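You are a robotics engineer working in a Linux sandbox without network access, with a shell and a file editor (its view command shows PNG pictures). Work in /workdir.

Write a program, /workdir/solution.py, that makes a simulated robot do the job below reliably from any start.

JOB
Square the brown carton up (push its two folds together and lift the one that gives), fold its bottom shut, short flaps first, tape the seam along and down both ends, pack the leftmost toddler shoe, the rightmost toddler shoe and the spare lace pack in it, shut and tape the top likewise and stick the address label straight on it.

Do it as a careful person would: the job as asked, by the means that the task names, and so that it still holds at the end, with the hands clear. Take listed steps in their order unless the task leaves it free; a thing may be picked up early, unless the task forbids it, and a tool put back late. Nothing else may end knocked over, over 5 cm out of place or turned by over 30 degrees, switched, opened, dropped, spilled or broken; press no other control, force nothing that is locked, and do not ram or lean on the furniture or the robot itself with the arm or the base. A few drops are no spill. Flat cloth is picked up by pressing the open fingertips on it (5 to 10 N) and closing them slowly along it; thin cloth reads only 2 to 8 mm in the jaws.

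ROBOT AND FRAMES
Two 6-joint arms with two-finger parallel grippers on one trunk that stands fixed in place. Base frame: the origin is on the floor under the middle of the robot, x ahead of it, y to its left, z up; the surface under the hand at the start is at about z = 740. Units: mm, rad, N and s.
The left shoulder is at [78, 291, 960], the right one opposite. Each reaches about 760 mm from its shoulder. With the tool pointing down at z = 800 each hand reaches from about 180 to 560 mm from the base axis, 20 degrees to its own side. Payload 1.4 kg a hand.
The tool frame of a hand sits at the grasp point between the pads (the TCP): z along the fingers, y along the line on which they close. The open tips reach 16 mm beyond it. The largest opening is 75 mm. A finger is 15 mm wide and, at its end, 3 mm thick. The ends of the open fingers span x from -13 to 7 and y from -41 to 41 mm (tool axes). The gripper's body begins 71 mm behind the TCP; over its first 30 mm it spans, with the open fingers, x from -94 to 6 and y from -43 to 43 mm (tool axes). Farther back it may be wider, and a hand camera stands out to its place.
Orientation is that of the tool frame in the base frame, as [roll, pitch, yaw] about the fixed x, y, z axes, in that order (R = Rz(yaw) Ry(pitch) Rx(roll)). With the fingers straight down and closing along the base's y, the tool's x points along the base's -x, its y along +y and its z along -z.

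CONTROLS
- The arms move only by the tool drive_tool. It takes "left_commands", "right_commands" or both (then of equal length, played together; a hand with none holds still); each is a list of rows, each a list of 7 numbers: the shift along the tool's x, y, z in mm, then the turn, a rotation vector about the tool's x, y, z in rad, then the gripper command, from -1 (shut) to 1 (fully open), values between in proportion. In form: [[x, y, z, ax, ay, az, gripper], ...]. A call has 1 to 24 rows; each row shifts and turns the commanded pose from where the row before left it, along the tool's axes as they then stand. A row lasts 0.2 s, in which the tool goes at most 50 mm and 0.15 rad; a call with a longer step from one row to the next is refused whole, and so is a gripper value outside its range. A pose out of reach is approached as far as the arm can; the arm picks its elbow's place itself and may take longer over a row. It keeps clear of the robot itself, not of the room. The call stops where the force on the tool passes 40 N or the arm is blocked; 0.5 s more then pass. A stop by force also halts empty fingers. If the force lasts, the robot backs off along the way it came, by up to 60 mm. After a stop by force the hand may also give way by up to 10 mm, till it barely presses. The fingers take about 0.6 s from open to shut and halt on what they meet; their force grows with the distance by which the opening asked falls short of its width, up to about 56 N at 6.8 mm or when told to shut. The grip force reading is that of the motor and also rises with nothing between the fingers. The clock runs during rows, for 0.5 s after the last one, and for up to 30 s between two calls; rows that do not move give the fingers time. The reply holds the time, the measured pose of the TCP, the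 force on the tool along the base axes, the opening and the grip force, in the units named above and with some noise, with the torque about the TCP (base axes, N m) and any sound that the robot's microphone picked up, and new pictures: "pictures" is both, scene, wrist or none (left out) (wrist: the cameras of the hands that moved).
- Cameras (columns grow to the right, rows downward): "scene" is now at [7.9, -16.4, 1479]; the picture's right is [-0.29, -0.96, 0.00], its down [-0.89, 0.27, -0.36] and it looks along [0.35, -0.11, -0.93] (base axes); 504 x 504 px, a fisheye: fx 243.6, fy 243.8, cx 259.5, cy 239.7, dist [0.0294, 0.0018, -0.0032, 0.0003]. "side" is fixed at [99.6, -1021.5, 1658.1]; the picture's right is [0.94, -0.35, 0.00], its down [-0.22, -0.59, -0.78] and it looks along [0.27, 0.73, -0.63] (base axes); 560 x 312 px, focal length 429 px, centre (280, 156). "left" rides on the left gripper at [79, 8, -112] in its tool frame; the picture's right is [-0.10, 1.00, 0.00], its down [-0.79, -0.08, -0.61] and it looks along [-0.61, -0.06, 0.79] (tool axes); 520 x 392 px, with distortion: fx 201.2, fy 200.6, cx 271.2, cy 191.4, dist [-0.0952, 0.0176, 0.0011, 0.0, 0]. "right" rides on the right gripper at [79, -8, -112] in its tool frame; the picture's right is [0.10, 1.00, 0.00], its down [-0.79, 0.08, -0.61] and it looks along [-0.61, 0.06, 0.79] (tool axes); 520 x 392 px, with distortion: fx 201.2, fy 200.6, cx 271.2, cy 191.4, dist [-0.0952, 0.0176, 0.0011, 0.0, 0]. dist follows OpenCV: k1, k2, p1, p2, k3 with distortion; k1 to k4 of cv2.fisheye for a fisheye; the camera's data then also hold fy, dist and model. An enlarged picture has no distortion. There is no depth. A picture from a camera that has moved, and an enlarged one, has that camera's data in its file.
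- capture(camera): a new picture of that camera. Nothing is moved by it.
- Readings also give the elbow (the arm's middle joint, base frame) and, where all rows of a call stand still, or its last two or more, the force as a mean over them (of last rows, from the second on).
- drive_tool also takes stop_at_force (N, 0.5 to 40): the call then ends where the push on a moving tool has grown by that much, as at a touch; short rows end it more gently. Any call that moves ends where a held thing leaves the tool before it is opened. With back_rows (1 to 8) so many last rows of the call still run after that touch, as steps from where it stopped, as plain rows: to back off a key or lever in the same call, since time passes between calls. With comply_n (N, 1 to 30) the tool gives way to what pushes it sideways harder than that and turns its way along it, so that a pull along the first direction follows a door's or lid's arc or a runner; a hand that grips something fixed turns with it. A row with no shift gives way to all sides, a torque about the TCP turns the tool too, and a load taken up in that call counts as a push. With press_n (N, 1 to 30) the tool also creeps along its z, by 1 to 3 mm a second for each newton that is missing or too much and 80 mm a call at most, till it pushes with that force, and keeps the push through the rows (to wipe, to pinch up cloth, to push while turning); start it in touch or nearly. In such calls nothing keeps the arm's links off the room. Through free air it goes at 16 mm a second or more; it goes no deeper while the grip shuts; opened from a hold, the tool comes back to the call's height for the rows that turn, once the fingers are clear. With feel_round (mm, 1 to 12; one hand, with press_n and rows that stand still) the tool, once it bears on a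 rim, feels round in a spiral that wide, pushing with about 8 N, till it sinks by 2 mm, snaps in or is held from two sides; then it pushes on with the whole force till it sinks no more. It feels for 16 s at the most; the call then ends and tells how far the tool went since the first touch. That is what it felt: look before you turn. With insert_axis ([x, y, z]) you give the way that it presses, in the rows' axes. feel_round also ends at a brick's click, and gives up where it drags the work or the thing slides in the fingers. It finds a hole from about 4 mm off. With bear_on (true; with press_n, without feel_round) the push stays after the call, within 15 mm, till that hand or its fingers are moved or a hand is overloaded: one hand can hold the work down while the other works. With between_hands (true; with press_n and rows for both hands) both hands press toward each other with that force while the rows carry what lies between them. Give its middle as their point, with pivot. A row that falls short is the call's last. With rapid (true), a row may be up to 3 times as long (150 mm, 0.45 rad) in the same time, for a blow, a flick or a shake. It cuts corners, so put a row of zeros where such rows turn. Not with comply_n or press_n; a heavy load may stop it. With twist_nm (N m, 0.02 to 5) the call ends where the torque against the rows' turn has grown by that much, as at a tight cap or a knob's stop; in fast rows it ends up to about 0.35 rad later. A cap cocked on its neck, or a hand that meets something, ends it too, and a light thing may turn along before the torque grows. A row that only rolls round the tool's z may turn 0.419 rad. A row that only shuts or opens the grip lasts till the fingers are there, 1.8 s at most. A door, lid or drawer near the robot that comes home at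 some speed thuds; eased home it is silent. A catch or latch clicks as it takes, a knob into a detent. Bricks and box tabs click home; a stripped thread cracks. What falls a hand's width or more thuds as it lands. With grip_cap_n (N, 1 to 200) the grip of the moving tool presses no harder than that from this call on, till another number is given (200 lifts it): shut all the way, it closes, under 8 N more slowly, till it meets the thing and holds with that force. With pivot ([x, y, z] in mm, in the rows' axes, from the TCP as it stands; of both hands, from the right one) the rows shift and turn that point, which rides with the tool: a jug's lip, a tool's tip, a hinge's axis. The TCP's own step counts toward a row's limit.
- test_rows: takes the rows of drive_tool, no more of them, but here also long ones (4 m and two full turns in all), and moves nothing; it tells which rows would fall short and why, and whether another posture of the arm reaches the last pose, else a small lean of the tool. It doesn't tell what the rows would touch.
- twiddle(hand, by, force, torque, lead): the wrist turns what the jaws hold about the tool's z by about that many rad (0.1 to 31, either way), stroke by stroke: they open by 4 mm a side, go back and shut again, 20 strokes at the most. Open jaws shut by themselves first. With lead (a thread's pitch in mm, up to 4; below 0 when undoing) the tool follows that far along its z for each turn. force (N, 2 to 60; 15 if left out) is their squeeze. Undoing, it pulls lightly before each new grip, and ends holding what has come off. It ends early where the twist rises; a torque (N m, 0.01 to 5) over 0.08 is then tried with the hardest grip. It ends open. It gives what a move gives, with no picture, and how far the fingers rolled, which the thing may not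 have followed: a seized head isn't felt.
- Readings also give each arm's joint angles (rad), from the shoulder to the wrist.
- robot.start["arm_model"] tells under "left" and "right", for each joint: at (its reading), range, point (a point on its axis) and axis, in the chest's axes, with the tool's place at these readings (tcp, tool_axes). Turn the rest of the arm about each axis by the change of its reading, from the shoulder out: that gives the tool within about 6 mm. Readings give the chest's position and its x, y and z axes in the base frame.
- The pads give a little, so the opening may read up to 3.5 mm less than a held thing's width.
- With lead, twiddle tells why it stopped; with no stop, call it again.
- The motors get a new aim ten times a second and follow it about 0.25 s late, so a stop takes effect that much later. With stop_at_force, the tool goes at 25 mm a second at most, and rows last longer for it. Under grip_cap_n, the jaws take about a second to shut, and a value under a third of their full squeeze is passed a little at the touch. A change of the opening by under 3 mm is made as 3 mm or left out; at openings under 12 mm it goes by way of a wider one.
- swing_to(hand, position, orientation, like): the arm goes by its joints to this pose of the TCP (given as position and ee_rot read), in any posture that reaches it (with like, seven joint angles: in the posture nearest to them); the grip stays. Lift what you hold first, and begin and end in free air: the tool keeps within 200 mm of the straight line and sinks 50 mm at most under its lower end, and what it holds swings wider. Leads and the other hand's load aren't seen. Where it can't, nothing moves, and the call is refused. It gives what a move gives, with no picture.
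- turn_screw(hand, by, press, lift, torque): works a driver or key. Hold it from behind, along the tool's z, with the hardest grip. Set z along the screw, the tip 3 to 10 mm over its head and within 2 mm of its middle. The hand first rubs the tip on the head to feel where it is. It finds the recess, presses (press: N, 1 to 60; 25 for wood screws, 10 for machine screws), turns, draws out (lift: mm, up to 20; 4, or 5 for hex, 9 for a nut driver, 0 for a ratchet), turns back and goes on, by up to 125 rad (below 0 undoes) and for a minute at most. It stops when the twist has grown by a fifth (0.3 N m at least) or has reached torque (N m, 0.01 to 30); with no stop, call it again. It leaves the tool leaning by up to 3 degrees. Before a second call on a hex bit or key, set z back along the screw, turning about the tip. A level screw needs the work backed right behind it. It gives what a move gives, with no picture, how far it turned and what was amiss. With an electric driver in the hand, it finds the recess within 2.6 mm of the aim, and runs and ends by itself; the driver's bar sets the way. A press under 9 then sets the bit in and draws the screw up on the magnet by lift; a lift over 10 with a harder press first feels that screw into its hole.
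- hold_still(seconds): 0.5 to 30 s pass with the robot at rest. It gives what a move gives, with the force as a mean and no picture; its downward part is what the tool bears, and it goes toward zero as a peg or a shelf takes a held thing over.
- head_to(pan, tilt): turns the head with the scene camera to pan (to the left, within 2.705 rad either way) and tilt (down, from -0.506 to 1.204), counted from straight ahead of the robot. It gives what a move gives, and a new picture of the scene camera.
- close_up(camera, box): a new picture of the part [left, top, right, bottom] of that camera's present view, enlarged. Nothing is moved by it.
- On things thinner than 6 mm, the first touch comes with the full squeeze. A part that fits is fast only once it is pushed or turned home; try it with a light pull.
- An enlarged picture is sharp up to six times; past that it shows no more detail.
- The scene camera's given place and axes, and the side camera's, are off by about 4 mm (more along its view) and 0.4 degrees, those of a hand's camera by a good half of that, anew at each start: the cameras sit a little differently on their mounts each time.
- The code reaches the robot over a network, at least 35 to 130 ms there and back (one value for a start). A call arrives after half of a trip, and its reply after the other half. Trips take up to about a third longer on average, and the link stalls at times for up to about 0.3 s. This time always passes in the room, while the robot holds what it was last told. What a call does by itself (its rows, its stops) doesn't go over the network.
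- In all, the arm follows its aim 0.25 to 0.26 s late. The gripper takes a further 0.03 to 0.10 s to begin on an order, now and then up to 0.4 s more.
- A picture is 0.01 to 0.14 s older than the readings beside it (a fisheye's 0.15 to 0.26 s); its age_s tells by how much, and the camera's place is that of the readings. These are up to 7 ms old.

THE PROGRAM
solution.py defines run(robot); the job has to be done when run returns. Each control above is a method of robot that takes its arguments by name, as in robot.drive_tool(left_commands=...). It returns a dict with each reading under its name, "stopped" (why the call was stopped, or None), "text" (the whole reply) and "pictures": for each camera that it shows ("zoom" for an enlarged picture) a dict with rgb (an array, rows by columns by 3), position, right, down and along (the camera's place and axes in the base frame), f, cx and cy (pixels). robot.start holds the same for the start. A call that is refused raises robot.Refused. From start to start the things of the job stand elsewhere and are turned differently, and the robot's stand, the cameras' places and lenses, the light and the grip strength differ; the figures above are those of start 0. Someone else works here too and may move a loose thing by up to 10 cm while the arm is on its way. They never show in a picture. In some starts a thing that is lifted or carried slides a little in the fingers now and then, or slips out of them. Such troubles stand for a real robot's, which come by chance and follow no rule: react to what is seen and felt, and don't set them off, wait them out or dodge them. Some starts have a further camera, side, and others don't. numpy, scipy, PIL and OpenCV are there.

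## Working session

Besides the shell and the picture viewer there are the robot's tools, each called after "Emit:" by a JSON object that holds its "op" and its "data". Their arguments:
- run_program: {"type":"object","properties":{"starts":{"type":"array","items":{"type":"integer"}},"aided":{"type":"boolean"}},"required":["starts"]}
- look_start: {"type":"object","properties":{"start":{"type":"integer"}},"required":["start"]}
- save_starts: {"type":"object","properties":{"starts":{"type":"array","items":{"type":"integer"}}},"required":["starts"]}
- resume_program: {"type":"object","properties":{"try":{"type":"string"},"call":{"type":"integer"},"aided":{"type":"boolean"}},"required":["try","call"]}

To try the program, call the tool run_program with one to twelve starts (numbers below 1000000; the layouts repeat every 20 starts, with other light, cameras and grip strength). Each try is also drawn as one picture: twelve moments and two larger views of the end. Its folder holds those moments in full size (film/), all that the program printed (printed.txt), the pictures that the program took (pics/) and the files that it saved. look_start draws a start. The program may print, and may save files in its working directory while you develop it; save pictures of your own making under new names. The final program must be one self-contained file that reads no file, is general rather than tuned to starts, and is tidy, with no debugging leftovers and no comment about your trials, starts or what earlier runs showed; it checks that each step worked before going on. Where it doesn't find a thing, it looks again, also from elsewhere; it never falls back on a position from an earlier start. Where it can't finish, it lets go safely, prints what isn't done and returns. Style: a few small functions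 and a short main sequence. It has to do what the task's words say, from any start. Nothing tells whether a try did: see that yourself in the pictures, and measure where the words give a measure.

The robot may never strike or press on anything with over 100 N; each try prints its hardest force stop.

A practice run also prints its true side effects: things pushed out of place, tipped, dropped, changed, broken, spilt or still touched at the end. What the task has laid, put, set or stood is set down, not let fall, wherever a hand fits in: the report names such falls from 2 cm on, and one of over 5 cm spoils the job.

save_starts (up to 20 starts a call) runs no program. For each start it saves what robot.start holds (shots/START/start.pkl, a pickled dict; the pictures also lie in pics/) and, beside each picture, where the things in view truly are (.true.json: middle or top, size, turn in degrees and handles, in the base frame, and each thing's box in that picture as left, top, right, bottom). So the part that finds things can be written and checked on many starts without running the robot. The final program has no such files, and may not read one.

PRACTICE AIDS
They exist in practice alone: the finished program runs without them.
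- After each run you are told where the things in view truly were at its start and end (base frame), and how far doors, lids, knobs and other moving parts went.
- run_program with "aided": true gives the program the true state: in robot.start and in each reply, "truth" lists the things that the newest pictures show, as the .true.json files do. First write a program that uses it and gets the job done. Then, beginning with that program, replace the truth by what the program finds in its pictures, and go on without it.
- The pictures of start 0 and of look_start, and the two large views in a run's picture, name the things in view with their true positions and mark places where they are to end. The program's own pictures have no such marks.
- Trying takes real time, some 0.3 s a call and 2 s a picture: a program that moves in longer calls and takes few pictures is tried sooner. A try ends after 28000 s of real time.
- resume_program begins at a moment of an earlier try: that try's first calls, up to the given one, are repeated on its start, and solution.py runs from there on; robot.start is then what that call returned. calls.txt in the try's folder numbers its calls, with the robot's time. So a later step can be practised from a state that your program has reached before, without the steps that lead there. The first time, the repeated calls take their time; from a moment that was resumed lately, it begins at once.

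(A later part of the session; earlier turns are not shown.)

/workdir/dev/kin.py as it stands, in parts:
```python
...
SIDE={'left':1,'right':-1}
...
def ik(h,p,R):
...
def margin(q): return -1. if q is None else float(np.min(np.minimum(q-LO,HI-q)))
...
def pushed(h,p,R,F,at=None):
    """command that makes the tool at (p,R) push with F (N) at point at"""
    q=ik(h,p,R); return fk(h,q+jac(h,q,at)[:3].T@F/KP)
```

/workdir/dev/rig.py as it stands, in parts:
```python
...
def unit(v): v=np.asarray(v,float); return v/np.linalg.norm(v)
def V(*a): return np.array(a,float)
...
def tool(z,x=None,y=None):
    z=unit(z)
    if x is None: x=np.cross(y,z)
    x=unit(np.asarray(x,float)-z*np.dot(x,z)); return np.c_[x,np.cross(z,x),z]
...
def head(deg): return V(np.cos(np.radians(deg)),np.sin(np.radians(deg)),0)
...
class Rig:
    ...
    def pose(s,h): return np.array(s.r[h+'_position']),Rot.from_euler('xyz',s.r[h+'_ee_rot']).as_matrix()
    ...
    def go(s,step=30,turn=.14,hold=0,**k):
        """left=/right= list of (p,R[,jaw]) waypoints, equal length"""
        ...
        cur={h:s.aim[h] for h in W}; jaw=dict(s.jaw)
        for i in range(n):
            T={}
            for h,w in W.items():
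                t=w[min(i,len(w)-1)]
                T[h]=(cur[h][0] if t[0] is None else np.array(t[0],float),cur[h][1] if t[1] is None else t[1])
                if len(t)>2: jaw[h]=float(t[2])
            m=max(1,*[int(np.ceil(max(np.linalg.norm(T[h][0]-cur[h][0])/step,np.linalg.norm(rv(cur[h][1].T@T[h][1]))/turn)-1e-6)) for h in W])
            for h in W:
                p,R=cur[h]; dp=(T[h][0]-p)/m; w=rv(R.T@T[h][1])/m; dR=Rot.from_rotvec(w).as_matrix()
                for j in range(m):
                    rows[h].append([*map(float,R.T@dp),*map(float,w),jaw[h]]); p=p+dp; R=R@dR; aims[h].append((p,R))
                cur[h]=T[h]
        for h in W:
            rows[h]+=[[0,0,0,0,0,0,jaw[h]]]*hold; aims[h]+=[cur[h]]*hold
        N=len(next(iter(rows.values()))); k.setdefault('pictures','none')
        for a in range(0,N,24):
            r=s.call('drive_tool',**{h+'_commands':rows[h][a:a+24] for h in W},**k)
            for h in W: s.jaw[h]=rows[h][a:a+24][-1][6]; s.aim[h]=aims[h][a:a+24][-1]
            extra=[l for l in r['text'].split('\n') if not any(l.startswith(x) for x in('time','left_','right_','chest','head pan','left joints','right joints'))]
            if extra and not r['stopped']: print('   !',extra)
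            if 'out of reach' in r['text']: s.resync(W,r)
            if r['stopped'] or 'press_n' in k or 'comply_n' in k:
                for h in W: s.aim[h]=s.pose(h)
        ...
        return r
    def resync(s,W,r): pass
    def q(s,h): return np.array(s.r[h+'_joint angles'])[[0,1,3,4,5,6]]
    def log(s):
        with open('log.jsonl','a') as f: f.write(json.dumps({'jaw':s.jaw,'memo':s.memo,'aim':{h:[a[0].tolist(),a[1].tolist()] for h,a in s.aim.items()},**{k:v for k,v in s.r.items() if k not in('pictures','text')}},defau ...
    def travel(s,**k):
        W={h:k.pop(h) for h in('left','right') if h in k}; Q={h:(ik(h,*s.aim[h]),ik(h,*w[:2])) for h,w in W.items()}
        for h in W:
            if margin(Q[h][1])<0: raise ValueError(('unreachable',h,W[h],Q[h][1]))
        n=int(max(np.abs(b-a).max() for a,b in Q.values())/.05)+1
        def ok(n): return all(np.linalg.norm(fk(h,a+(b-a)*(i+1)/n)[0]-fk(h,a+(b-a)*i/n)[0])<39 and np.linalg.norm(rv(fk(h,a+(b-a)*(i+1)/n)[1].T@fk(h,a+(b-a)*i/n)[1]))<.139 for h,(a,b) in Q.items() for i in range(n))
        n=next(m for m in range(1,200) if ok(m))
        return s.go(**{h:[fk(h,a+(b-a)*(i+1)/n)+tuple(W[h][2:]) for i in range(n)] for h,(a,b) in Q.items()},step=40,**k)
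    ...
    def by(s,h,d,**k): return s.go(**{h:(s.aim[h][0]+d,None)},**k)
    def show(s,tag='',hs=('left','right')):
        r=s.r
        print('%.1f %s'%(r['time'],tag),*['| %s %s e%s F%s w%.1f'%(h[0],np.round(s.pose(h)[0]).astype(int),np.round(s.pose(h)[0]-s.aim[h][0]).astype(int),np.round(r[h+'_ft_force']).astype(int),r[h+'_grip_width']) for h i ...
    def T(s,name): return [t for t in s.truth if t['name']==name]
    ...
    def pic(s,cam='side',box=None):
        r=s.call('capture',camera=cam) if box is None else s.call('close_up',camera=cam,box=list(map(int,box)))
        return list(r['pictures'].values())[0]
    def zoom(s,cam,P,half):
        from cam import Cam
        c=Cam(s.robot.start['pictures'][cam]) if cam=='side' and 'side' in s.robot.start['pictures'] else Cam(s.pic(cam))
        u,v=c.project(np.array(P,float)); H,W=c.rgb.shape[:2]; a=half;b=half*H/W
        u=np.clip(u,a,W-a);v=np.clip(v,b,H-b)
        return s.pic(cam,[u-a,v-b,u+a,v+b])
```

Emit:
{"op": "run_program", "data": {"starts": [3], "aided": true}}

```text
start 3: the program ran to its end; ended at 108 s after 30 calls; force stops 0; side effects: none; picture: runs/017_start3/film.png
truly, at the start (base frame, mm): brown carton middle [405.0, -44.0, 742.0], turned -102.0 degrees; toddler shoe middle [570.0, 231.0, 771.0], turned -128.0 degrees; brown carton inside top [362.0, -34.0, 828.0], turned -102.0 degrees; toddler shoe middle [501.0, 129.0, 771.0], turned -113.0 degrees; spare lace pack middle [434.0, 261.0, 754.0], turned -31.0 degrees; address label middle [673.0, 30.0, 815.0], turned -102.0 degrees; brown carton front bottom flap middle [313.0, -24.0, 742.0], turned to 0.0 degrees (shut 90.0, open 0.0); brown carton left bottom flap middle [325.0, 10.0, 749.0], turned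 to 0.0 degrees (shut 90.0, open 0.0); brown carton back bottom flap middle [278.0, -190.0, 752.0], turned to 0.0 degrees (shut 90.0, open 0.0); brown carton right bottom flap middle [274.0, -225.0, 745.0], turned to -0.0 degrees (shut 90.0, open 0.0); brown carton left wall middle [413.0, -9.0, 749.0], turned to 2.0 degrees (shut 90.0, open 0.0); brown carton back wall middle [370.0, -210.0, 752.0], turned to 178.0 degrees (shut 90.0, open 0.0); brown carton right wall middle [362.0, -244.0, 745.0], turned to 2.0 degrees (shut 90.0, open 0.0); brown carton left top flap middle [500.0, -28.0, 749.0], turned to 0.0 degrees (shut 90.0, open 0.0); brown carton front top flap middle [497.0, -63.0, 742.0], turned to 0.0 degrees (shut 90.0, open 0.0); brown carton back top flap middle [461.0, -229.0, 752.0], turned to 0.0 degrees (shut 90.0, open 0.0)
truly, at the end (base frame, mm): brown carton middle [377.0, -152.0, 742.0], turned -103.0 degrees; toddler shoe middle [570.0, 231.0, 771.0], turned -128.0 degrees; brown carton inside top [334.0, -143.0, 828.0], turned -103.0 degrees; toddler shoe middle [503.0, 129.0, 771.0], turned -117.0 degrees; spare lace pack middle [434.0, 261.0, 754.0], turned -31.0 degrees; address label middle [673.0, 30.0, 815.0], turned -102.0 degrees; brown carton right wall middle [347.0, -285.0, 827.0], turned to 80.6 degrees (shut 90.0, open 0.0); brown carton right top flap middle [435.0, -305.0, 827.0], turned to -0.0 degrees (shut 90.0, open 0.0); brown carton right bottom flap middle [259.0, -265.0, 827.0], turned to -0.0 degrees (shut 90.0, open 0.0); brown carton left wall middle [401.0, -47.0, 828.0], turned to 80.6 degrees (shut 90.0, open 0.0); brown carton left top flap middle [489.0, -67.0, 828.0], turned to 0.4 degrees (shut 90.0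, open 0.0); brown carton left bottom flap middle [314.0, -27.0, 828.0], turned to 0.0 degrees (shut 90.0, open 0.0); red tape gun middle [242.0, -484.0, 769.0], turned 49.0 degrees; brown carton back wall middle [371.0, -179.0, 913.0], turned to 99.4 degrees (shut 90.0, open 0.0); brown carton back top flap middle [463.0, -200.0, 913.0], turned to 0.0 degrees (shut 90.0, open 0.0); brown carton back bottom flap middle [280.0, -159.0, 913.0], turned to 0.0 degrees (shut 90.0, open 0.0)
truly, parts that move: brown carton front bottom flap turns from 90 (shut) to 0 (open) degrees: 0 at the start, 0 to 0.3 on the way, 0.3 at the end; brown carton left bottom flap turns from 90 (shut) to 0 (open) degrees: 0 at the start, 0 to 0 on the way, 0 at the end; brown carton back bottom flap turns from 90 (shut) to 0 (open) degrees: 0 at the start, 0 to 0 on the way, 0 at the end; brown carton right bottom flap turns from 90 (shut) to 0 (open) degrees: -0 at the start, -0 to -0 on the way, -0 at the end; brown carton left wall turns from 90 (shut) to 0 (open) degrees: 2 at the start, 2 to 135 on the way, 80.6 at the end; brown carton back wall turns from 90 (shut) to 0 (open) degrees: 178 at the start, 45 to 178 on the way, 99.4 at the end; brown carton right wall turns from 90 (shut) to 0 (open) degrees: 2 at the start, 2 to 135 on the way, 80.6 at the end; brown carton left top flap turns from 90 (shut) to 0 (open) degrees: 0 at the start, 0 to 0.4 on the way, 0.4 at the end
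0 | r [ 356 -265  890] e[-10 -25   0] F[-3 -7  1] w0.0
     [(54.8, [364.0, -215.0, 812.0]), (54.8, [420.0, 21.0, 814.0])]
26.9 (2, 80) | l [439  78 760] e[6 7 2] F[5 3 1] w0.0 | r [ 369 -203  916] e[ -7 -14   6] F[-4 -4  2] w0.0
     [(79.0, [371.0, -183.0, 827.0]), (79.0, [428.0, 54.0, 828.0])]
28.3 80 | l [438  78 762] e[  2   8 -12] F[ 6  1 -4] w0.0 | r [ 369 -203  916] e[-5 -9  6] F[ 0 -1  3] w0.0
     [(79.3, [371.0, -183.0, 827.0]), (79.3, [427.0, 54.0, 829.0])]
31.7 80 | l [417 -33 765] e[ 5  9 -6] F[-1  4  0] w0.0 | r [ 346 -318  912] e[-3 -7  2] F[4 0 3] w0.0
     [(81.1, [348.0, -297.0, 827.0]), (81.1, [406.0, -61.0, 833.0])]
33.7 95 | l [416 -34 765] e[ 4  8 -6] F[-2  3  1] w0.0 | r [ 354 -278  913] e[ -4 -11   1] F[-4 -3  0] w0.0
     [(95.1, [352.0, -278.0, 829.0]), (95.1, [410.0, -42.0, 834.0])]
38.1 45 | l [414 -38 768] e[ 3  4 -2] F[2 2 0] w0.0 | r [ 328 -412  870] e[ 0 -4  3] F[-1  1  2] w0.0
     [(45.8, [338.0, -347.0, 801.0]), (45.8, [393.0, -111.0, 811.0])]
42.6 95 | l [414 -37 768] e[ 3  5 -2] F[ 3  2 -1] w0.0 | r [ 356 -277  911] e[ -3 -10  -1] F[-4 -2  0] w0.0
     [(98.2, [354.0, -280.0, 829.0]), (98.2, [410.0, -43.0, 838.0])]
     [(98.2, [353.0, -280.0, 829.0]), (98.2, [410.0, -43.0, 837.0])]
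77.6 45 | l [414 -39 769] e[ 2  3 -2] F[2 0 0] w0.0 | r [ 327 -410  870] e[ 0 -2  3] F[1 2 2] w0.0
     [(47.4, [339.0, -347.0, 803.0]), (47.4, [393.0, -110.0, 813.0])]
83.9 115 | l [414 -38 768] e[ 3  4 -2] F[2 1 0] w0.0 | r [ 363 -224  896] e[ -8 -12  -1] F[-5 -4 -1] w0.0
     [(119.4, [356.0, -251.0, 821.0]), (119.4, [415.0, -16.0, 830.0])]
88.9 55 | l [414 -39 768] e[ 2  3 -2] F[ 2  1 -1] w0.0 | r [ 334 -388  886] e[ 2 -2  3] F[1 1 3] w0.0
     [(58.3, [339.0, -335.0, 814.0]), (58.3, [395.0, -99.0, 823.0])]
93.9 115 | l [414 -39 768] e[ 3  3 -2] F[1 1 0] w0.0 | r [ 363 -225  896] e[ -7 -13  -1] F[-6 -5 -1] w0.0
     [(119.0, [353.0, -252.0, 821.0]), (119.0, [414.0, -16.0, 829.0])]
     [(115.3, [353.0, -246.0, 821.0]), (115.3, [409.0, -9.0, 820.0])]
100.5 135 | l [437  94 891] e[ -4  -1 -10] F[-2  0 -2] w0.0 | r [ 377 -174  864] e[ -4 -10   1] F[-4 -2  1] w0.0
     [(135.0, [363.0, -212.0, 805.0]), (135.0, [418.0, 24.0, 802.0])]
108.1 65 | l [437  94 891] e[ -4  -1 -10] F[-1 -1 -2] w0.0 | r [ 338 -364  897] e[ 0 -2  0] F[4 0 0] w0.0
     [(80.6, [347.0, -285.0, 827.0]), (80.6, [401.0, -47.0, 828.0])]
     bbf=0 btf=0 bw=99 ftf=0 lbf=0 ltf=0 lw=81 rbf=-0 rw=81 [([377.0, -152.0, 742.0], -103.0, 0), ([334.0, -143.0, 828.0], -103.0, None)]
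```

```bash
cd /workdir
cat > /tmp/s.py <<'E'
import sys; sys.path.insert(0,'/workdir/dev')
from rig import *
def sq(h,c,a,psi,beta,half=124,camin=1):
    s=-1 if h=='left' else 1; u=np.cross(Z,a); b=np.radians(beta); k=np.radians(psi)
    d=-Z*np.cos(k)-u*np.sin(k); z=-s*a*np.cos(b)+d*np.sin(b); R=tool(z,x=-d*camin)
    return c+s*a*half-z*16,R
for cx,cy in ((330,-220),(350,-150),(400,-100),(420,-30),(330,-100)):
  for yaw in (-90,-110):
    out=[]
    for beta in (35,45,55):
        ok=[p for p in range(-120,121,10) if all(margin(ik(h,*sq(h,V(cx,cy,870),head(yaw),p,beta)))>.08 for h in SIDE)]
        out.append((beta,ok[:1],ok[-1:],len(ok)))
    print(cx,cy,yaw,out)
E
python /tmp/s.py
```

```text
330 -220 -90 [(35, [-60], [-60], 1), (45, [-70], [-60], 2), (55, [-70], [-70], 1)]
330 -220 -110 [(35, [-80], [30], 12), (45, [-80], [20], 11), (55, [-60], [20], 9)]
350 -150 -90 [(35, [-60], [-50], 2), (45, [-60], [-60], 1), (55, [-70], [-60], 2)]
350 -150 -110 [(35, [-60], [30], 10), (45, [-40], [20], 7), (55, [-40], [20], 7)]
400 -100 -90 [(35, [-70], [-30], 5), (45, [-70], [-30], 5), (55, [-70], [-40], 4)]
400 -100 -110 [(35, [-60], [10], 8), (45, [-40], [10], 6), (55, [-40], [10], 6)]
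420 -30 -90 [(35, [-70], [30], 11), (45, [-70], [30], 11), (55, [-70], [20], 10)]
420 -30 -110 [(35, [-50], [-40], 2), (45, [-50], [-40], 2), (55, [-50], [-50], 1)]
330 -100 -90 [(35, [-50], [-40], 2), (45, [-60], [-50], 2), (55, [-50], [-50], 1)]
330 -100 -110 [(35, [-30], [30], 7), (45, [-20], [20], 5), (55, [-20], [20], 5)]
```

```bash
cd /workdir && cat > /tmp/s.py <<'E'
import sys; sys.path.insert(0,'/workdir/dev')
from rig import *
def sq(h,c,a,psi,beta,camin,half=124):
    s=-1 if h=='left' else 1; u=np.cross(Z,a); b=np.radians(beta); k=np.radians(psi)
    d=-Z*np.cos(k)-u*np.sin(k); z=-s*a*np.cos(b)+d*np.sin(b); R=tool(z,x=-d*camin)
    return c+s*a*half-z*16,R
def runs(ok):
    out=[];s=None
    for p in ok:
        if s is None: s=e=p
        elif p==e+10: e=p
        else: out.append((s,e)); s=e=p
    if s is not None: out.append((s,e))
    return out
for cx,cy in ((330,-220),(350,-150),(400,-100),(420,-30),(330,-100)):
  for yaw in (-90,-110):
    print(cx,cy,yaw,*[(h[0],beta,ci,runs([p for p in range(-180,181,10) if margin(ik(h,*sq(h,V(cx,cy,880),head(yaw),p,beta,ci)))>.08])) for h in SIDE for beta,ci in((35,-1),(20,-1),(35,1))])
E
python /tmp/s.py
```

```text
330 -220 -90 ('l', 35, -1, [(-70, 70)]) ('l', 20, -1, [(-60, 90)]) ('l', 35, 1, [(-70, -60)]) ('r', 35, -1, []) ('r', 20, -1, []) ('r', 35, 1, [(-70, 0)])
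330 -220 -110 ('l', 35, -1, [(-70, 20)]) ('l', 20, -1, [(-80, 40)]) ('l', 35, 1, [(-80, 30)]) ('r', 35, -1, [(-90, -90), (20, 20)]) ('r', 20, -1, [(-90, -80)]) ('r', 35, 1, [(-80, 30)])
350 -150 -90 ('l', 35, -1, [(-60, 60)]) ('l', 20, -1, [(-60, 70)]) ('l', 35, 1, [(-60, -50)]) ('r', 35, -1, []) ('r', 20, -1, []) ('r', 35, 1, [(-70, 20)])
350 -150 -110 ('l', 35, -1, [(-70, 20)]) ('l', 20, -1, [(-70, 30)]) ('l', 35, 1, [(-80, 20)]) ('r', 35, -1, [(-40, 40)]) ('r', 20, -1, [(20, 30)]) ('r', 35, 1, [(-60, 50)])
400 -100 -90 ('l', 35, -1, [(-70, 40)]) ('l', 20, -1, [(-60, 70)]) ('l', 35, 1, [(-70, -30), (50, 50)]) ('r', 35, -1, [(-70, 10)]) ('r', 20, -1, []) ('r', 35, 1, [(-80, 20)])
400 -100 -110 ('l', 35, -1, [(-80, 10)]) ('l', 20, -1, [(-80, 10)]) ('l', 35, 1, [(-80, 10)]) ('r', 35, -1, [(-40, 40)]) ('r', 20, -1, [(-40, 50)]) ('r', 35, 1, [(-60, 50)])
420 -30 -90 ('l', 35, -1, [(-70, 30)]) ('l', 20, -1, [(-70, 40)]) ('l', 35, 1, [(-70, 40)]) ('r', 35, -1, [(-70, 20)]) ('r', 20, -1, [(-70, 20)]) ('r', 35, 1, [(-70, 30)])
420 -30 -110 ('l', 35, -1, [(-80, 0)]) ('l', 20, -1, []) ('l', 35, 1, [(-90, 0)]) ('r', 35, -1, [(-50, 60)]) ('r', 20, -1, [(-40, 70)]) ('r', 35, 1, [(-50, -40), (50, 60)])
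330 -100 -90 ('l', 35, -1, [(-60, 60)]) ('l', 20, -1, [(-50, 70)]) ('l', 35, 1, [(-60, -40)]) ('r', 35, -1, [(-20, 20)]) ('r', 20, -1, []) ('r', 35, 1, [(-80, 30)])
330 -100 -110 ('l', 35, -1, [(-70, 20)]) ('l', 20, -1, [(-70, 20)]) ('l', 35, 1, [(-80, 30)]) ('r', 35, -1, [(-30, 50)]) ('r', 20, -1, [(-30, 50)]) ('r', 35, 1, [(-30, 60)])
```

```bash
cd /workdir && cat > dev/job.py <<'E'
from gun import *
def box(g,pic=True):
    "true centre and axes (a: left->right wall, u: bottom->top, w: front->back)"
    if pic: g.pic('scene'); T={t['name']:t for t in g.truth}; g.pic('side'); T.update({t['name']:t for t in g.truth})
    else: T={t['name']:t for t in g.truth}
    P={k:V(*T[n]['centre']) for k,n in dict(l='brown carton left wall',r='brown carton right wall',b='brown carton back wall',f='brown carton').items() if n in T}
    c=(P['l']+P['r'])/2 if 'l' in P and 'r' in P else (P['b']+P['f'])/2
    a=unit(P['r']-c if 'r' in P else c-P['l']); w=P['b']-c if 'b' in P else c-P['f']; w=unit(w-a*(w@a))
    print('    box',c,'a',a,'w',w,' '.join('%s=%.0f'%(''.join(w[0] for w in n.split()[2:]),t['now']) for n,t in sorted(T.items()) if 'now' in t and 'carton' in n))
    return c,a,np.cross(w,a),w
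def square(g):
    t=g.T('brown carton left wall')[0]; yaw=g.T('brown carton inside')[0]['yaw']
    a=head(yaw); u=np.cross(Z,a)
    L=V(*t['centre'])-a*85; L[2]=740
    Rl=tool(-Z+a*.75,x=-u); Rr=tool(-Z,x=-u)
    g.go(left=(L-a*30+Z*100,Rl,-1),right=(L+a*440+Z*100,Rr,-1))
    g.go(left=(L-a*30+Z*10,Rl,-1),right=(L+a*440+Z*13,Rr,-1),step=12)
    g.go(left=(L-a*2+Z*12,None),right=(L+a*408+Z*14,None),step=4,hold=2)
    g.go(left=pushed('left',g.pose('left')[0],Rl,a*8-Z*2),right=pushed('right',g.pose('right')[0],Rr,-a*8),step=6,hold=2)
    pl,pr=g.pose('left')[0],g.pose('right')[0]
    def at(F,th,sh,out=0):
        k=np.radians(th); p=pr+a*(170*(np.cos(k)-1)+sh+out)+Z*(170*np.sin(k)-np.clip(th-25,0,30)*.4); d=unit(p-pl-a*sh)
        tl=np.radians(np.clip(sh*.5+5,37,55)); R=tool(-Z*np.cos(tl)+a*np.sin(tl),x=-u)
        return dict(left=pushed('left',pl+a*sh+16*(Rl[:,2]-R[:,2])+Z*(10 if sh else 0),R,a*F-Z*(0 if sh else 2)),right=pushed('right',p,Rr,-d*F))
    def path(W,hs=('left','right'),**k): g.go(**{h:[w[h] for w in W] for h in hs},**k)
    path([at(F,th,0) for F,th in ((25,3),(25,8),(15,15),(8,25),(5,40),(3,60),(2,80))],step=6)
    sh=70
    path([at(1,80,1),at(1,80,sh),at(1,95,sh),at(1,110,sh)],step=10)
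    g.go(left=(g.aim['left'][0]-a*120+Z*130,None),step=12)
    path([at(1,t,sh) for t in (125,135,143)],['right'],step=8,hold=2); box(g)
    path([at(1,t,sh,10) for t in (130,115,100,85,70)],['right'],step=8)
    g.by('right',a*30+Z*80); box(g)
def sq(h,c,a,psi,beta=35,half=124):
    s=-1 if h=='left' else 1; u=np.cross(Z,a); b=np.radians(beta); k=np.radians(psi)
    d=-Z*np.cos(k)-u*np.sin(k); z=-s*a*np.cos(b)+d*np.sin(b); R=tool(z,x=-d*s)
    return c+s*a*half-z*16,R
def turn(g,c,a,to,a2,zend,F=7):
    a=unit(a*[1,1,0])*np.sign(-a[1]); P0={'left':-50,'right':-62}
    def both(c,a,d,F=0,half=124):
        o={}
        for h in SIDE:
            p,R=sq(h,c,a,P0[h]+d,half=half)
            if margin(ik(h,p,R))<.05: print('tight',h,d,ik(h,p,R))
            o[h]=pushed(h,p,R,a*SIDE[h]*F)+(1,)
        return o
    def path(W,**k): g.go(**{h:[w[h] for w in W] for h in SIDE},**k)
    g.travel(**both(c+Z*100,a,0,half=170)); path([both(c,a,0,half=160)],step=20,hold=1); g.show('beside')
    path([both(c,a,0),both(c,a,0,F)],step=8,hold=2); g.show('squeeze'); box(g)
    up=V(*to,925); W=[both(V(*c[:2],925),a,0,F)]
    for t in np.linspace(0,1,10)[1:]: W.append(both(V(*c[:2],925)*(1-t)+up*t,unit(a*(1-t)+a2*t),90*t,F))
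    path(W,step=12,turn=.08,hold=1); g.show('turned'); box(g)
    e=V(*to,zend); path([both(e,a2,90,F)],step=6,hold=2); g.show('down'); box(g)
    path([both(e,a2,90),both(e,a2,90,half=160)],step=8); path([both(e+Z*100,a2,60,half=200)]); g.show('off'); return box(g)
E
cat > solution.py <<'E'
import sys; sys.path.insert(0,'/workdir/dev')
from job import *
def run(robot):
    g=Rig(robot)
    square(g)
    c,a,u,w=box(g)
    turn(g,c,a,(380,-100),head(-95),877)
E
```

```text
(no output)
```

Emit:
{"op": "run_program", "data": {"starts": [3], "aided": true}}

```text
start 3: the program ran to its end; ended at 69 s after 35 calls; force stops 0; side effects: none; picture: runs/018_start3/film.png
truly, at the start (base frame, mm): brown carton middle [405.0, -44.0, 742.0], turned -102.0 degrees; toddler shoe middle [570.0, 231.0, 771.0], turned -128.0 degrees; brown carton inside top [362.0, -34.0, 828.0], turned -102.0 degrees; toddler shoe middle [501.0, 129.0, 771.0], turned -113.0 degrees; spare lace pack middle [434.0, 261.0, 754.0], turned -31.0 degrees; address label middle [673.0, 30.0, 815.0], turned -102.0 degrees; brown carton front bottom flap middle [313.0, -24.0, 742.0], turned to 0.0 degrees (shut 90.0, open 0.0); brown carton left bottom flap middle [325.0, 10.0, 749.0], turned to 0.0 degrees (shut 90.0, open 0.0); brown carton back bottom flap middle [278.0, -190.0, 752.0], turned to 0.0 degrees (shut 90.0, open 0.0); brown carton right bottom flap middle [274.0, -225.0, 745.0], turned to -0.0 degrees (shut 90.0, open 0.0); brown carton left wall middle [413.0, -9.0, 749.0], turned to 2.0 degrees (shut 90.0, open 0.0); brown carton back wall middle [370.0, -210.0, 752.0], turned to 178.0 degrees (shut 90.0, open 0.0); brown carton right wall middle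 [362.0, -244.0, 745.0], turned to 2.0 degrees (shut 90.0, open 0.0); brown carton left top flap middle [500.0, -28.0, 749.0], turned to 0.0 degrees (shut 90.0, open 0.0); brown carton front top flap middle [497.0, -63.0, 742.0], turned to 0.0 degrees (shut 90.0, open 0.0); brown carton back top flap middle [461.0, -229.0, 752.0], turned to 0.0 degrees (shut 90.0, open 0.0)
truly, at the end (base frame, mm): brown carton middle [423.0, 16.0, 742.0], turned -112.0 degrees; toddler shoe middle [570.0, 231.0, 771.0], turned -128.0 degrees; brown carton inside top [382.0, 32.0, 828.0], turned -112.0 degrees; toddler shoe middle [505.0, 142.0, 771.0], turned -108.0 degrees; spare lace pack middle [434.0, 261.0, 754.0], turned -31.0 degrees; address label middle [673.0, 30.0, 815.0], turned -102.0 degrees; brown carton left bottom flap middle [359.0, 98.0, 795.0], turned to 0.0 degrees (shut 90.0, open 0.0); brown carton left wall middle [443.0, 64.0, 795.0], turned to 36.0 degrees (shut 90.0, open 0.0); brown carton right top flap middle [437.0, -194.0, 792.0], turned to -0.0 degrees (shut 90.0, open 0.0); brown carton back top flap middle [460.0, -147.0, 845.0], turned to 0.4 degrees (shut 90.0, open 0.0); brown carton right wall middle [353.0, -161.0, 792.0], turned to 36.0 degrees (shut 90.0, open 0.0); brown carton back wall middle [373.0, -112.0, 846.0], turned to 144.0 degrees (shut 90.0, open 0.0); brown carton left top flap middle [526.0, 31.0, 795.0], turned to 1.2 degrees (shut 90.0, open 0.0); brown carton back bottom flap middle [285.0, -77.0, 846.0], turned to 0.0 degrees (shut 90.0, open 0.0); brown carton front bottom flap middle [336.0, 50.0, 742.0], turned to 0.1 degrees (shut 90.0, open 0.0); brown carton right bottom flap middle [270.0, -127.0, 792.0], turned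 to -0.0 degrees (shut 90.0, open 0.0)
truly, parts that move: brown carton front bottom flap turns from 90 (shut) to 0 (open) degrees: 0 at the start, 0 to 0.1 on the way, 0.1 at the end; brown carton left bottom flap turns from 90 (shut) to 0 (open) degrees: 0 at the start, 0 to 0 on the way, 0 at the end; brown carton back bottom flap turns from 90 (shut) to 0 (open) degrees: 0 at the start, 0 to 0 on the way, 0 at the end; brown carton right bottom flap turns from 90 (shut) to 0 (open) degrees: -0 at the start, -0 to -0 on the way, -0 at the end; brown carton left wall turns from 90 (shut) to 0 (open) degrees: 2 at the start, 2 to 113.3 on the way, 36 at the end; brown carton back wall turns from 90 (shut) to 0 (open) degrees: 178 at the start, 66.7 to 178 on the way, 144 at the end; brown carton right wall turns from 90 (shut) to 0 (open) degrees: 2 at the start, 2 to 113.3 on the way, 36 at the end; brown carton left top flap turns from 90 (shut) to 0 (open) degrees: 0 at the start, 0 to 1.7 on the way, 1.2 at the end
    box [410.5 -14.5 822.5] a [-0.23 -0.97  0.  ] w [0. 0. 1.] bbf=0 btf=0 bw=68 ftf=0 lbf=0 ltf=1 lw=112 rbf=-0 rtf=-0 rw=112
    box [395.5 -83.5 809. ] a [-0.23 -0.97 -0.01] w [-0.   -0.01  1.  ] bbf=0 btf=0 bw=130 fbf=0 ftf=0 lbf=0 ltf=1 lw=50 rbf=-0 rtf=-0 rw=50
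    box [395.5 -83.5 809. ] a [-0.23 -0.97 -0.01] w [-0.   -0.01  1.  ] bbf=0 btf=0 bw=130 fbf=0 ftf=0 lbf=0 ltf=1 lw=50 rbf=-0 rw=50
49.8 beside | l [429  85 820] e[ 1 -2  6] F[-1  1  3] w75.1 | r [ 350 -252  817] e[ 1 -2  3] F[ 0 -3  4] w74.8
tight right 0 [-0.28  0.93  2.77 -1.59  0.56  1.52]
tight right 0 [-0.28  0.93  2.77 -1.59  0.56  1.52]
52.6 squeeze | l [428  49 832] e[26 20  7] F[-1  7  4] w74.8 | r [ 358 -217  818] e[  9 -12   2] F[-2 -8  4] w74.8
    box [395.  -77.5 788.5] a [-0.24 -0.97 -0.01] w [ 0.   -0.01  1.  ] bbf=0 btf=0 bw=148 fbf=0 ftf=0 lbf=0 ltf=1 lw=32 rbf=-0 rw=32
tight left 90.0 [ 0.36  0.93  0.95  1.57  0.48 -1.11]
tight right 90.0 [-0.3   0.63  1.74  1.49  0.73  1.29]
61.7 turned | l [392  13 944] e[-3 -1  2] F[-8  2  0] w75.1 | r [ 374 -227  940] e[ 1 -1  1] F[-5  2  0] w74.8
    box [398.  -54.  808.5] a [-0.39 -0.92 -0.01] w [ 0.   -0.01  1.  ] bbf=0 btf=0 bw=130 fbf=0 ftf=0 lbf=0 ltf=1 lw=50 rbf=-0
64.8 down | l [396  12 901] e[ 1 -1  7] F[ 1 -1  1] w75.1 | r [ 376 -228  896] e[ 4 -2  5] F[-1 -2  3] w74.8
    box [399.5 -46.5 798.5] a [-0.37 -0.93 -0.01] w [-0.01 -0.01  1.  ] bbf=0 btf=0 bw=140 fbf=0 ftf=0 lbf=0 ltf=1 lw=40 rbf=-0
tight left 90 [ 0.28  0.97  1.07  1.54  0.51 -1.26]
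tight right 60 [-0.55  0.45  1.72  1.51  0.73  0.85]
68.9 off | l [399 106 987] e[-1 -6  1] F[ 5 -1  1] w75.1 | r [ 362 -311  977] e[ 1  1 -9] F[-3  4 -2] w74.8
    box [398. -48. 794.] a [-0.37 -0.93 -0.01] w [ 0.01 -0.01  1.  ] bbf=0 btf=0 bw=144 fbf=0 ftf=0 lbf=0 ltf=1 lw=36 rbf=-0
```

```bash
cd /workdir
python - <<'E'
s=open('dev/job.py').read()
old=s[s.index("    def at(F,th,sh,out=0):"):s.index("def sq(")]
new='''    def at(F,th,sh,out=0,lean=None):
        k=np.radians(th); C=pr+a*(170*(np.cos(k)-1)+sh+out-5)+Z*(170*np.sin(k)-2); d=unit(C-pl-a*sh)
        k=np.radians(np.clip((th-85)*45/35,0,45) if lean is None else lean); Q=tool(-Z*np.cos(k)+a*np.sin(k),x=-u); s=14+np.clip(th-25,0,30)*.3
        p=C+Q[:,2]*(s-16)+(a*np.cos(k)+Z*np.sin(k))*(1+s*.28)
        tl=np.radians(np.clip(th-60,37,55)); R=tool(-Z*np.cos(tl)+a*np.sin(tl),x=-u)
        return dict(left=pushed('left',pl+a*sh+16*(Rl[:,2]-R[:,2])+Z*(6 if sh else 0),R,a*F-Z*(0 if sh else 2)),right=pushed('right',p,Q,-d*F))
    def path(W,hs=('left','right'),**k): g.go(**{h:[w[h] for w in W] for h in hs},**k)
    path([at(F,th,0) for F,th in ((25,3),(25,8),(15,15),(8,25),(5,40),(3,60),(2,80))],step=6)
    sh=90
    path([at(1,80,1),at(1,80,sh),at(1,95,sh),at(1.5,107,sh),at(1.5,118,sh)],step=10,hold=1); box(g)
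    g.go(left=(g.aim['left'][0]-a*120+Z*130,None),step=12); box(g)
    path([at(1.5,t,sh) for t in (125,135,143)],['right'],step=8,hold=2); box(g); g.show('over')
    path([at(0,t,sh,5) for t in (130,115,100,85)],['right'],step=8)
    g.by('right',a*50+Z*80); box(g)
'''
open('dev/job.py','w').write(s.replace(old,new))
E
```

```text
(no output)
```

Emit:
{"op": "run_program", "data": {"starts": [3], "aided": true}}

```text
start 3: the program ran to its end; ended at 67 s after 40 calls; force stops 0; side effects: none; picture: runs/019_start3/film.png
truly, at the start (base frame, mm): brown carton middle [405.0, -44.0, 742.0], turned -102.0 degrees; toddler shoe middle [570.0, 231.0, 771.0], turned -128.0 degrees; brown carton inside top [362.0, -34.0, 828.0], turned -102.0 degrees; toddler shoe middle [501.0, 129.0, 771.0], turned -113.0 degrees; spare lace pack middle [434.0, 261.0, 754.0], turned -31.0 degrees; address label middle [673.0, 30.0, 815.0], turned -102.0 degrees; brown carton front bottom flap middle [313.0, -24.0, 742.0], turned to 0.0 degrees (shut 90.0, open 0.0); brown carton left bottom flap middle [325.0, 10.0, 749.0], turned to 0.0 degrees (shut 90.0, open 0.0); brown carton back bottom flap middle [278.0, -190.0, 752.0], turned to 0.0 degrees (shut 90.0, open 0.0); brown carton right bottom flap middle [274.0, -225.0, 745.0], turned to -0.0 degrees (shut 90.0, open 0.0); brown carton left wall middle [413.0, -9.0, 749.0], turned to 2.0 degrees (shut 90.0, open 0.0); brown carton back wall middle [370.0, -210.0, 752.0], turned to 178.0 degrees (shut 90.0, open 0.0); brown carton right wall middle [362.0, -244.0, 745.0], turned to 2.0 degrees (shut 90.0, open 0.0); brown carton left top flap middle [500.0, -28.0, 749.0], turned to 0.0 degrees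 (shut 90.0, open 0.0); brown carton front top flap middle [497.0, -63.0, 742.0], turned to 0.0 degrees (shut 90.0, open 0.0); brown carton back top flap middle [461.0, -229.0, 752.0], turned to 0.0 degrees (shut 90.0, open 0.0)
truly, at the end (base frame, mm): brown carton middle [373.0, -114.0, 742.0], turned -96.0 degrees; toddler shoe middle [570.0, 231.0, 771.0], turned -128.0 degrees; brown carton inside top [329.0, -109.0, 828.0], turned -96.0 degrees; toddler shoe middle [501.0, 130.0, 771.0], turned -114.0 degrees; spare lace pack middle [434.0, 261.0, 754.0], turned -31.0 degrees; address label middle [673.0, 30.0, 815.0], turned -102.0 degrees; brown carton back wall middle [357.0, -257.0, 836.0], turned to 148.0 degrees (shut 90.0, open 0.0); brown carton right wall middle [352.0, -306.0, 787.0], turned to 32.0 degrees (shut 90.0, open 0.0); brown carton back bottom flap middle [264.0, -247.0, 836.0], turned to 0.0 degrees (shut 90.0, open 0.0); brown carton right bottom flap middle [263.0, -296.0, 787.0], turned to -0.0 degrees (shut 90.0, open 0.0); brown carton back top flap middle [451.0, -267.0, 836.0], turned to 0.0 degrees (shut 90.0, open 0.0); red tape gun middle [236.0, -429.0, 769.0], turned 52.0 degrees; brown carton left wall middle [378.0, -65.0, 790.0], turned to 32.0 degrees (shut 90.0, open 0.0); brown carton left top flap middle [467.0, -75.0, 790.0], turned to 0.7 degrees (shut 90.0, open 0.0); brown carton left bottom flap middle [289.0, -56.0, 790.0], turned to 0.0 degrees (shut 90.0, open 0.0); brown carton front top flap middle [466.0, -124.0, 742.0], turned to 0.1 degrees (shut 90.0, open 0.0)
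truly, parts that move: brown carton front bottom flap turns from 90 (shut) to 0 (open) degrees: 0 at the start, 0 to 0.3 on the way, 0.3 at the end; brown carton left bottom flap turns from 90 (shut) to 0 (open) degrees: 0 at the start, 0 to 0 on the way, 0 at the end; brown carton back bottom flap turns from 90 (shut) to 0 (open) degrees: 0 at the start, 0 to 0 on the way, 0 at the end; brown carton right bottom flap turns from 90 (shut) to 0 (open) degrees: -0 at the start, -0 to -0 on the way, -0 at the end; brown carton left wall turns from 90 (shut) to 0 (open) degrees: 2 at the start, 2 to 114.4 on the way, 32 at the end; brown carton back wall turns from 90 (shut) to 0 (open) degrees: 178 at the start, 65.6 to 178 on the way, 148 at the end; brown carton right wall turns from 90 (shut) to 0 (open) degrees: 2 at the start, 2 to 114.4 on the way, 32 at the end; brown carton left top flap turns from 90 (shut) to 0 (open) degrees: 0 at the start, 0 to 0.7 on the way, 0.7 at the end
ltf=1 lw=112 rbf=-0 rtf=-0 rw=112
   ! ['right hand out of reach, approached as far as the arm can: row 1 (row 1: joint 4 at its end (1 is at the shoulder); short by 4.0 mm and 0.017 rad)']
    box [ 389.  -107.5  821.5] a [-0.22 -0.98  0.  ] w [0.01 0.   1.  ] bbf=0 btf=0 bw=66 ftf=0 lbf=0 ltf=1 lw=114 rbf=-0 rtf=-0 rw=114
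34.0 over | l [438  97 891] e[-4 -6 -6] F[-2 -1 -2] w0.0 | r [ 370 -196  907] e[-20 -74  58] F[-5 -5  0] w0.0
    box [ 371.5 -184.5  813. ] a [-0.22 -0.98 -0.01] w [ 0.   -0.01  1.  ] bbf=0 btf=0 bw=126 ftf=0 lbf=0 ltf=1 lw=54 rbf=-0 rtf=-0 rw=54
    box [ 371.5 -184.5  813. ] a [-0.22 -0.98 -0.01] w [ 0.   -0.01  1.  ] bbf=0 btf=0 bw=126 ftf=0 lbf=0 ltf=1 lw=54 rbf=-0 rw=54
   ! ['right hand out of reach, approached as far as the arm can: row 16 (row 16: joint 4 at its end (1 is at the shoulder); short by 4.0 mm and 0.052 rad)']
48.3 beside | l [397  -8 810] e[-6  6 -9] F[1 0 2] w75.1 | r [ 321 -422  860] e[ -5 -70  43] F[-2 -2 18] w73.4
51.4 squeeze | l [378 -65 820] e[  1  10 -16] F[-2  3  2] w75.1 | r [ 325 -384  863] e[ -2 -81  43] F[ 0 -4 18] w73.4
    box [ 369.5 -223.   808.5] a [-0.17 -0.99 -0.01] w [-0.01 -0.01  1.  ] bbf=0 btf=0 bw=131 fbf=0 lbf=0 ltf=1 lw=50 rbf=-0 rtf=-0 rw=49
tight left 90.0 [ 0.36  0.93  0.95  1.57  0.48 -1.11]
tight right 90.0 [-0.3   0.63  1.74  1.49  0.73  1.29]
   ! ['left hand out of reach, approached as far as the arm can: row 12 (row 12: joint 4 at its end (1 is at the shoulder); short by 4.0 mm and 0.07 rad)']
60.1 turned | l [409   7 929] e[ 15  -7 -12] F[-13   2  -1] w75.1 | r [ 336 -297  938] e[-37 -71   0] F[-2  0  2] w74.8
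    box [ 369.5 -205.5  812.5] a [-0.21 -0.98 -0.01] w [-0.   -0.01  1.  ] bbf=0 btf=0 bw=126 fbf=0 ftf=0 lbf=0 ltf=1 lw=54 rbf=-0 rtf=-0
63.2 down | l [407   7 886] e[12 -6 -8] F[0 0 2] w75.1 | r [ 348 -297  892] e[-25 -71   1] F[-4  1  2] w74.8
    box [ 365.  -185.5  789. ] a [-0.12 -0.99 -0.02] w [ 0.   -0.02  1.  ] bbf=0 btf=0 bw=148 fbf=0 ftf=0 lbf=0 ltf=1 lw=32 rbf=-0
tight left 90 [ 0.28  0.97  1.07  1.54  0.51 -1.26]
tight right 60 [-0.55  0.45  1.72  1.51  0.73  0.85]
   ! ['right hand out of reach, approached as far as the arm can: row 3 (row 3: joint 4 at its end (1 is at the shoulder); short by 27.0 mm and 0.122 rad)']
67.1 off | l [414  90 946] e[ 14 -22 -40] F[ 8 -1  1] w75.1 | r [ 338 -361  928] e[-23 -49 -58] F[ 5 -3 -2] w74.8
    box [ 365.  -185.5  789. ] a [-0.11 -0.99 -0.01] w [-0.01 -0.01  1.  ] bbf=0 btf=0 bw=148 fbf=0 ftf=0 lbf=0 ltf=1 lw=32 rbf=-0
```

```bash
cd /workdir
cat > /tmp/s.py <<'E'
import sys; sys.path.insert(0,'/workdir/dev')
from rig import *
def sq(h,c,a,psi,beta,camin,half=124):
    s=-1 if h=='left' else 1; u=np.cross(Z,a); b=np.radians(beta); k=np.radians(psi)
    d=-Z*np.cos(k)-u*np.sin(k); z=-s*a*np.cos(b)+d*np.sin(b); R=tool(z,x=-d*camin)
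    return c+s*a*half-z*16,R
def best(h,c0,y0,c1,y1,sgn,z0,z1):
    b=(-9,)
    for ci in(1,-1):
      for P0 in range(-100,101,10):
        m=9;bs=[]
        for t,z in((0,z0),(0,z0+40),(.33,905),(.66,912),(1,z1+12),(1,z1)):
            c=V(*(V(*c0)*(1-t)+V(*c1)*t),z); a=head(y0*(1-t)+y1*t)
            mm,bb=max((margin(ik(h,*sq(h,c,a,P0+sgn*90*t,be,ci))),be) for be in ((15,25,35,45,55) if ci>0 else (15,25,35)))
            m=min(m,mm);bs.append(bb)
            if m<b[0]: break
        if m>b[0]: b=(round(m,2),ci,P0,bs)
    return b
for c0,y0,c1,y1 in (((380,-100),-100,(380,-100),-100),((420,-130),-100,(340,-100),-100),((350,-200),-110,(340,-200),-110),((350,-200),-120,(340,-150),-100),((350,-200),-100,(340,-200),-100),((400,-30),-90,(380,-30),-90)):
    for sgn,z0,z1 in((1,828,877),(-1,877,828),(-1,828,795)):
        print(c0,y0,c1,y1,sgn,z0,z1,*[best(h,c0,y0,c1,y1,sgn,z0,z1) for h in SIDE])
E
python /tmp/s.py
```

```text
(380, -100) -100 (380, -100) -100 1 828 877 (0.31, 1, -60, [25, 25, 25, 35, 25, 25]) (0.26, 1, -60, [35, 35, 35, 45, 25, 25])
(380, -100) -100 (380, -100) -100 -1 877 828 (0.31, 1, 30, [25, 25, 35, 25, 25, 25]) (0.2, 1, 20, [35, 35, 45, 35, 25, 25])
(380, -100) -100 (380, -100) -100 -1 828 795 (0.31, 1, 30, [35, 35, 35, 25, 25, 25]) (0.23, 1, 30, [35, 25, 45, 45, 35, 35])
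(420, -130) -100 (340, -100) -100 1 828 877 (0.34, -1, -60, [35, 35, 35, 35, 25, 35]) (0.3, 1, -60, [35, 35, 45, 45, 25, 25])
(420, -130) -100 (340, -100) -100 -1 877 828 (0.22, 1, 30, [25, 25, 35, 35, 15, 15]) (0.15, 1, 20, [45, 35, 45, 35, 25, 25])
(420, -130) -100 (340, -100) -100 -1 828 795 (0.18, 1, 30, [35, 25, 35, 35, 15, 15]) (0.15, 1, 20, [45, 45, 45, 35, 25, 25])
(350, -200) -110 (340, -200) -110 1 828 877 (0.21, 1, -70, [25, 35, 35, 45, 45, 45]) (0.17, 1, -70, [15, 35, 35, 55, 55, 55])
(350, -200) -110 (340, -200) -110 -1 877 828 (0.22, 1, 10, [45, 45, 35, 35, 15, 15]) (0.18, 1, 20, [55, 55, 55, 45, 15, 15])
(350, -200) -110 (340, -200) -110 -1 828 795 (0.22, 1, 20, [45, 45, 45, 35, 15, 15]) (0.23, 1, 20, [55, 55, 55, 45, 15, 15])
(350, -200) -120 (340, -150) -100 1 828 877 (0.45, -1, -60, [35, 35, 35, 35, 35, 35]) (0.14, 1, -60, [25, 25, 35, 55, 45, 45])
(350, -200) -120 (340, -150) -100 -1 877 828 (-0.05, 1, 10, [25, 15, 25, 35, 15, 15]) (0.2, 1, 30, [35, 25, 55, 35, 35, 35])
(350, -200) -120 (340, -150) -100 -1 828 795 (-0.11, 1, 10, [25, 25, 25, 35, 15, 15]) (0.29, 1, 40, [25, 25, 45, 45, 35, 35])
(350, -200) -100 (340, -200) -100 1 828 877 (0.31, -1, -50, [35, 35, 35, 35, 25, 35]) (0.18, 1, -70, [45, 45, 45, 55, 55, 55])
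(350, -200) -100 (340, -200) -100 -1 877 828 (0.3, -1, 40, [25, 25, 35, 35, 35, 35]) (0.15, 1, 10, [55, 55, 55, 45, 25, 25])
(350, -200) -100 (340, -200) -100 -1 828 795 (0.3, -1, 40, [35, 25, 35, 35, 35, 35]) (0.22, 1, 20, [55, 55, 55, 55, 25, 25])
(400, -30) -90 (380, -30) -90 1 828 877 (0.33, 1, -50, [25, 25, 25, 25, 25, 25]) (0.26, 1, -70, [25, 25, 45, 35, 25, 25])
(400, -30) -90 (380, -30) -90 -1 877 828 (0.23, 1, 40, [25, 25, 25, 25, 25, 25]) (0.2, 1, 20, [25, 25, 35, 45, 25, 25])
(400, -30) -90 (380, -30) -90 -1 828 795 (0.32, 1, 40, [25, 25, 25, 25, 25, 25]) (0.26, 1, 30, [25, 25, 35, 45, 25, 25])
```

```bash
cd /workdir && python - <<'E'
s=open('dev/rig.py').read()
s=s.replace("    def resync(s,W,r): pass\n","    def resync(s,W,r):\n        for h in W:\n            if h+' hand out of reach' in r['text']: s.aim[h]=s.pose(h)\n")
s=s.replace("        N=len(next(iter(rows.values())));","        for h in W:\n            m=[margin(ik(h,*x)) for x in aims[h]]; i=int(np.argmin(m))\n            if m[i]<.03: print('   TIGHT',h,i,'of',len(m),ik(h,*aims[h][i]))\n        N=len(next(iter(rows.values())));")
open('dev/rig.py','w').write(s)
s=open('dev/job.py').read()
old=s[s.index("    def at(F,th,sh,out=0,lean=None):"):]
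new='''    def corner(th,sh): k=np.radians(th); return pr+a*(170*(np.cos(k)-1)+sh-5)+Z*(170*np.sin(k)-2)
    def lean(d): return tool(-Z*np.cos(np.radians(d))+a*np.sin(np.radians(d)),x=-u)
    def stop(F,th,sh): R=lean(np.clip(th-60,37,52)); return pushed('left',pl+a*sh+16*(Rl[:,2]-R[:,2])+Z*(6 if sh else 0),R,a*F-Z*(0 if sh else 2))
    def at(F,th,sh,o=0):
        C=corner(th,sh); s=14+np.clip(th-25,0,30)*.3
        return dict(left=stop(F,th,sh),right=pushed('right',C-Z*(s-16)+a*(1+s*.28+o/2),Rr,-unit(C-pl-a*sh)*F)+(o/37.5-1,))
    def fork(F,th,sh,out=0):
        R=lean(th/2-90); return dict(left=stop(F,th,sh),right=pushed('right',corner(th,sh)+R[:,2]*(25/np.tan(np.radians(th/2))-16-out),R,R[:,2]*F)+(50/37.5-1,))
    def path(W,hs=('left','right'),**k): g.go(**{h:[w[h] for w in W] for h in hs},**k)
    path([at(F,th,0) for F,th in ((25,3),(25,8),(15,15),(8,25),(5,40),(3,60),(2,80))],step=6)
    sh=70
    path([at(1,80,1),at(1,80,sh),at(1,90,sh,25),at(1,100,sh,50)],step=10,hold=1); box(g)
    w=fork(0,100,sh); w['right']=(corner(100,sh)+a*6+Z*6+lean(-40)@V(0,-25,-16),lean(-40))
    path([w],step=8,hold=1); box(g); g.zoom('side',corner(100,sh),40)
    path([fork(2,t,sh) for t in (100,113)],step=8,hold=1); box(g); g.zoom('side',corner(110,sh),40)
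    g.go(left=(g.aim['left'][0]-a*120+Z*130,None),step=12); box(g)
    path([fork(3,t,sh) for t in (125,135,143)],['right'],step=8,hold=2); box(g); g.show('over'); g.zoom('side',corner(140,sh),40)
    path([fork(0,t,sh,o) for t,o in ((130,0),(115,0),(100,5),(90,15),(90,60))],['right'],step=8); box(g)
def sq(h,c,a,psi,beta,cam,half=124):
    s=-SIDE[h]; u=np.cross(Z,a); b=np.radians(beta); k=np.radians(psi)
    d=-Z*np.cos(k)-u*np.sin(k); z=-s*a*np.cos(b)+d*np.sin(b); R=tool(z,x=-d*cam)
    return c+s*a*half-z*16,R
def turn(g,c,a,to,a2,zend,sgn=1,F=7):
    a=unit(a*[1,1,0])*np.sign(-a[1]); K=[]   # (centre, a, turned, half, F)
    K=[(c+Z*70,a,0,175,0),(c,a,0,150,0),(c,a,0,124,0),(c,a,0,124,F),(c+Z*35,a,0,124,F)]
    for t in np.linspace(0,1,7)[1:]:
        k=np.radians(90*t); hs=(88,137) if c[2]<850 else (137,88)
        K.append((V(*(c[:2]*(1-t)+V(*to)*t),765+max(hs[0]*np.cos(k)+hs[1]*np.sin(k),0)),unit(a*(1-t)+a2*t),90*t*sgn,124,F))
    e=V(*to,zend); K+=[(e,a2,90*sgn,124,F),(e,a2,90*sgn,124,0),(e,a2,90*sgn,155,0),(e+Z*50,a2,90*sgn,185,0)]
    W={}
    for h in SIDE:
        def plan(P0,cam):
            out=[]
            for c_,a_,d,half,f in K:
                o=[pushed(h,*p,a_*SIDE[h]*f) for p in(sq(h,c_,a_,P0+d,be,cam,half) for be in((15,25,35,45,50) if cam>0 else (15,25,35))) if ik(h,*p) is not None]
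                out.append(max(o,key=lambda p:margin(ik(h,*p))))
            return min(margin(ik(h,*p)) for p in out),P0,cam,out
        b=max((plan(P0,cam) for P0 in(range(-80,-39,10) if sgn>0 else range(10,51,10)) for cam in(1,-1)),key=lambda x:x[0]); print('plan',h,b[:3]); W[h]=[p+(1,) for p in b[3]]
    def path(i,j,**k): g.go(**{h:W[h][i:j] for h in SIDE},**k)
    g.travel(**{h:W[h][0] for h in SIDE}); path(1,2,step=20,hold=1); g.show('beside')
    path(2,4,step=8,hold=2); g.show('squeeze'); box(g)
    path(4,11,step=12,turn=.08,hold=1); g.show('turned'); box(g)
    path(11,12,step=6,hold=2); g.show('down'); box(g)
    path(12,14,step=8); path(14,15); return box(g)
'''
open('dev/job.py','w').write(s.replace(old,new))
E
sed -i 's/head(-95),877/head(-100),877/' solution.py
```

```text
(no output)
```

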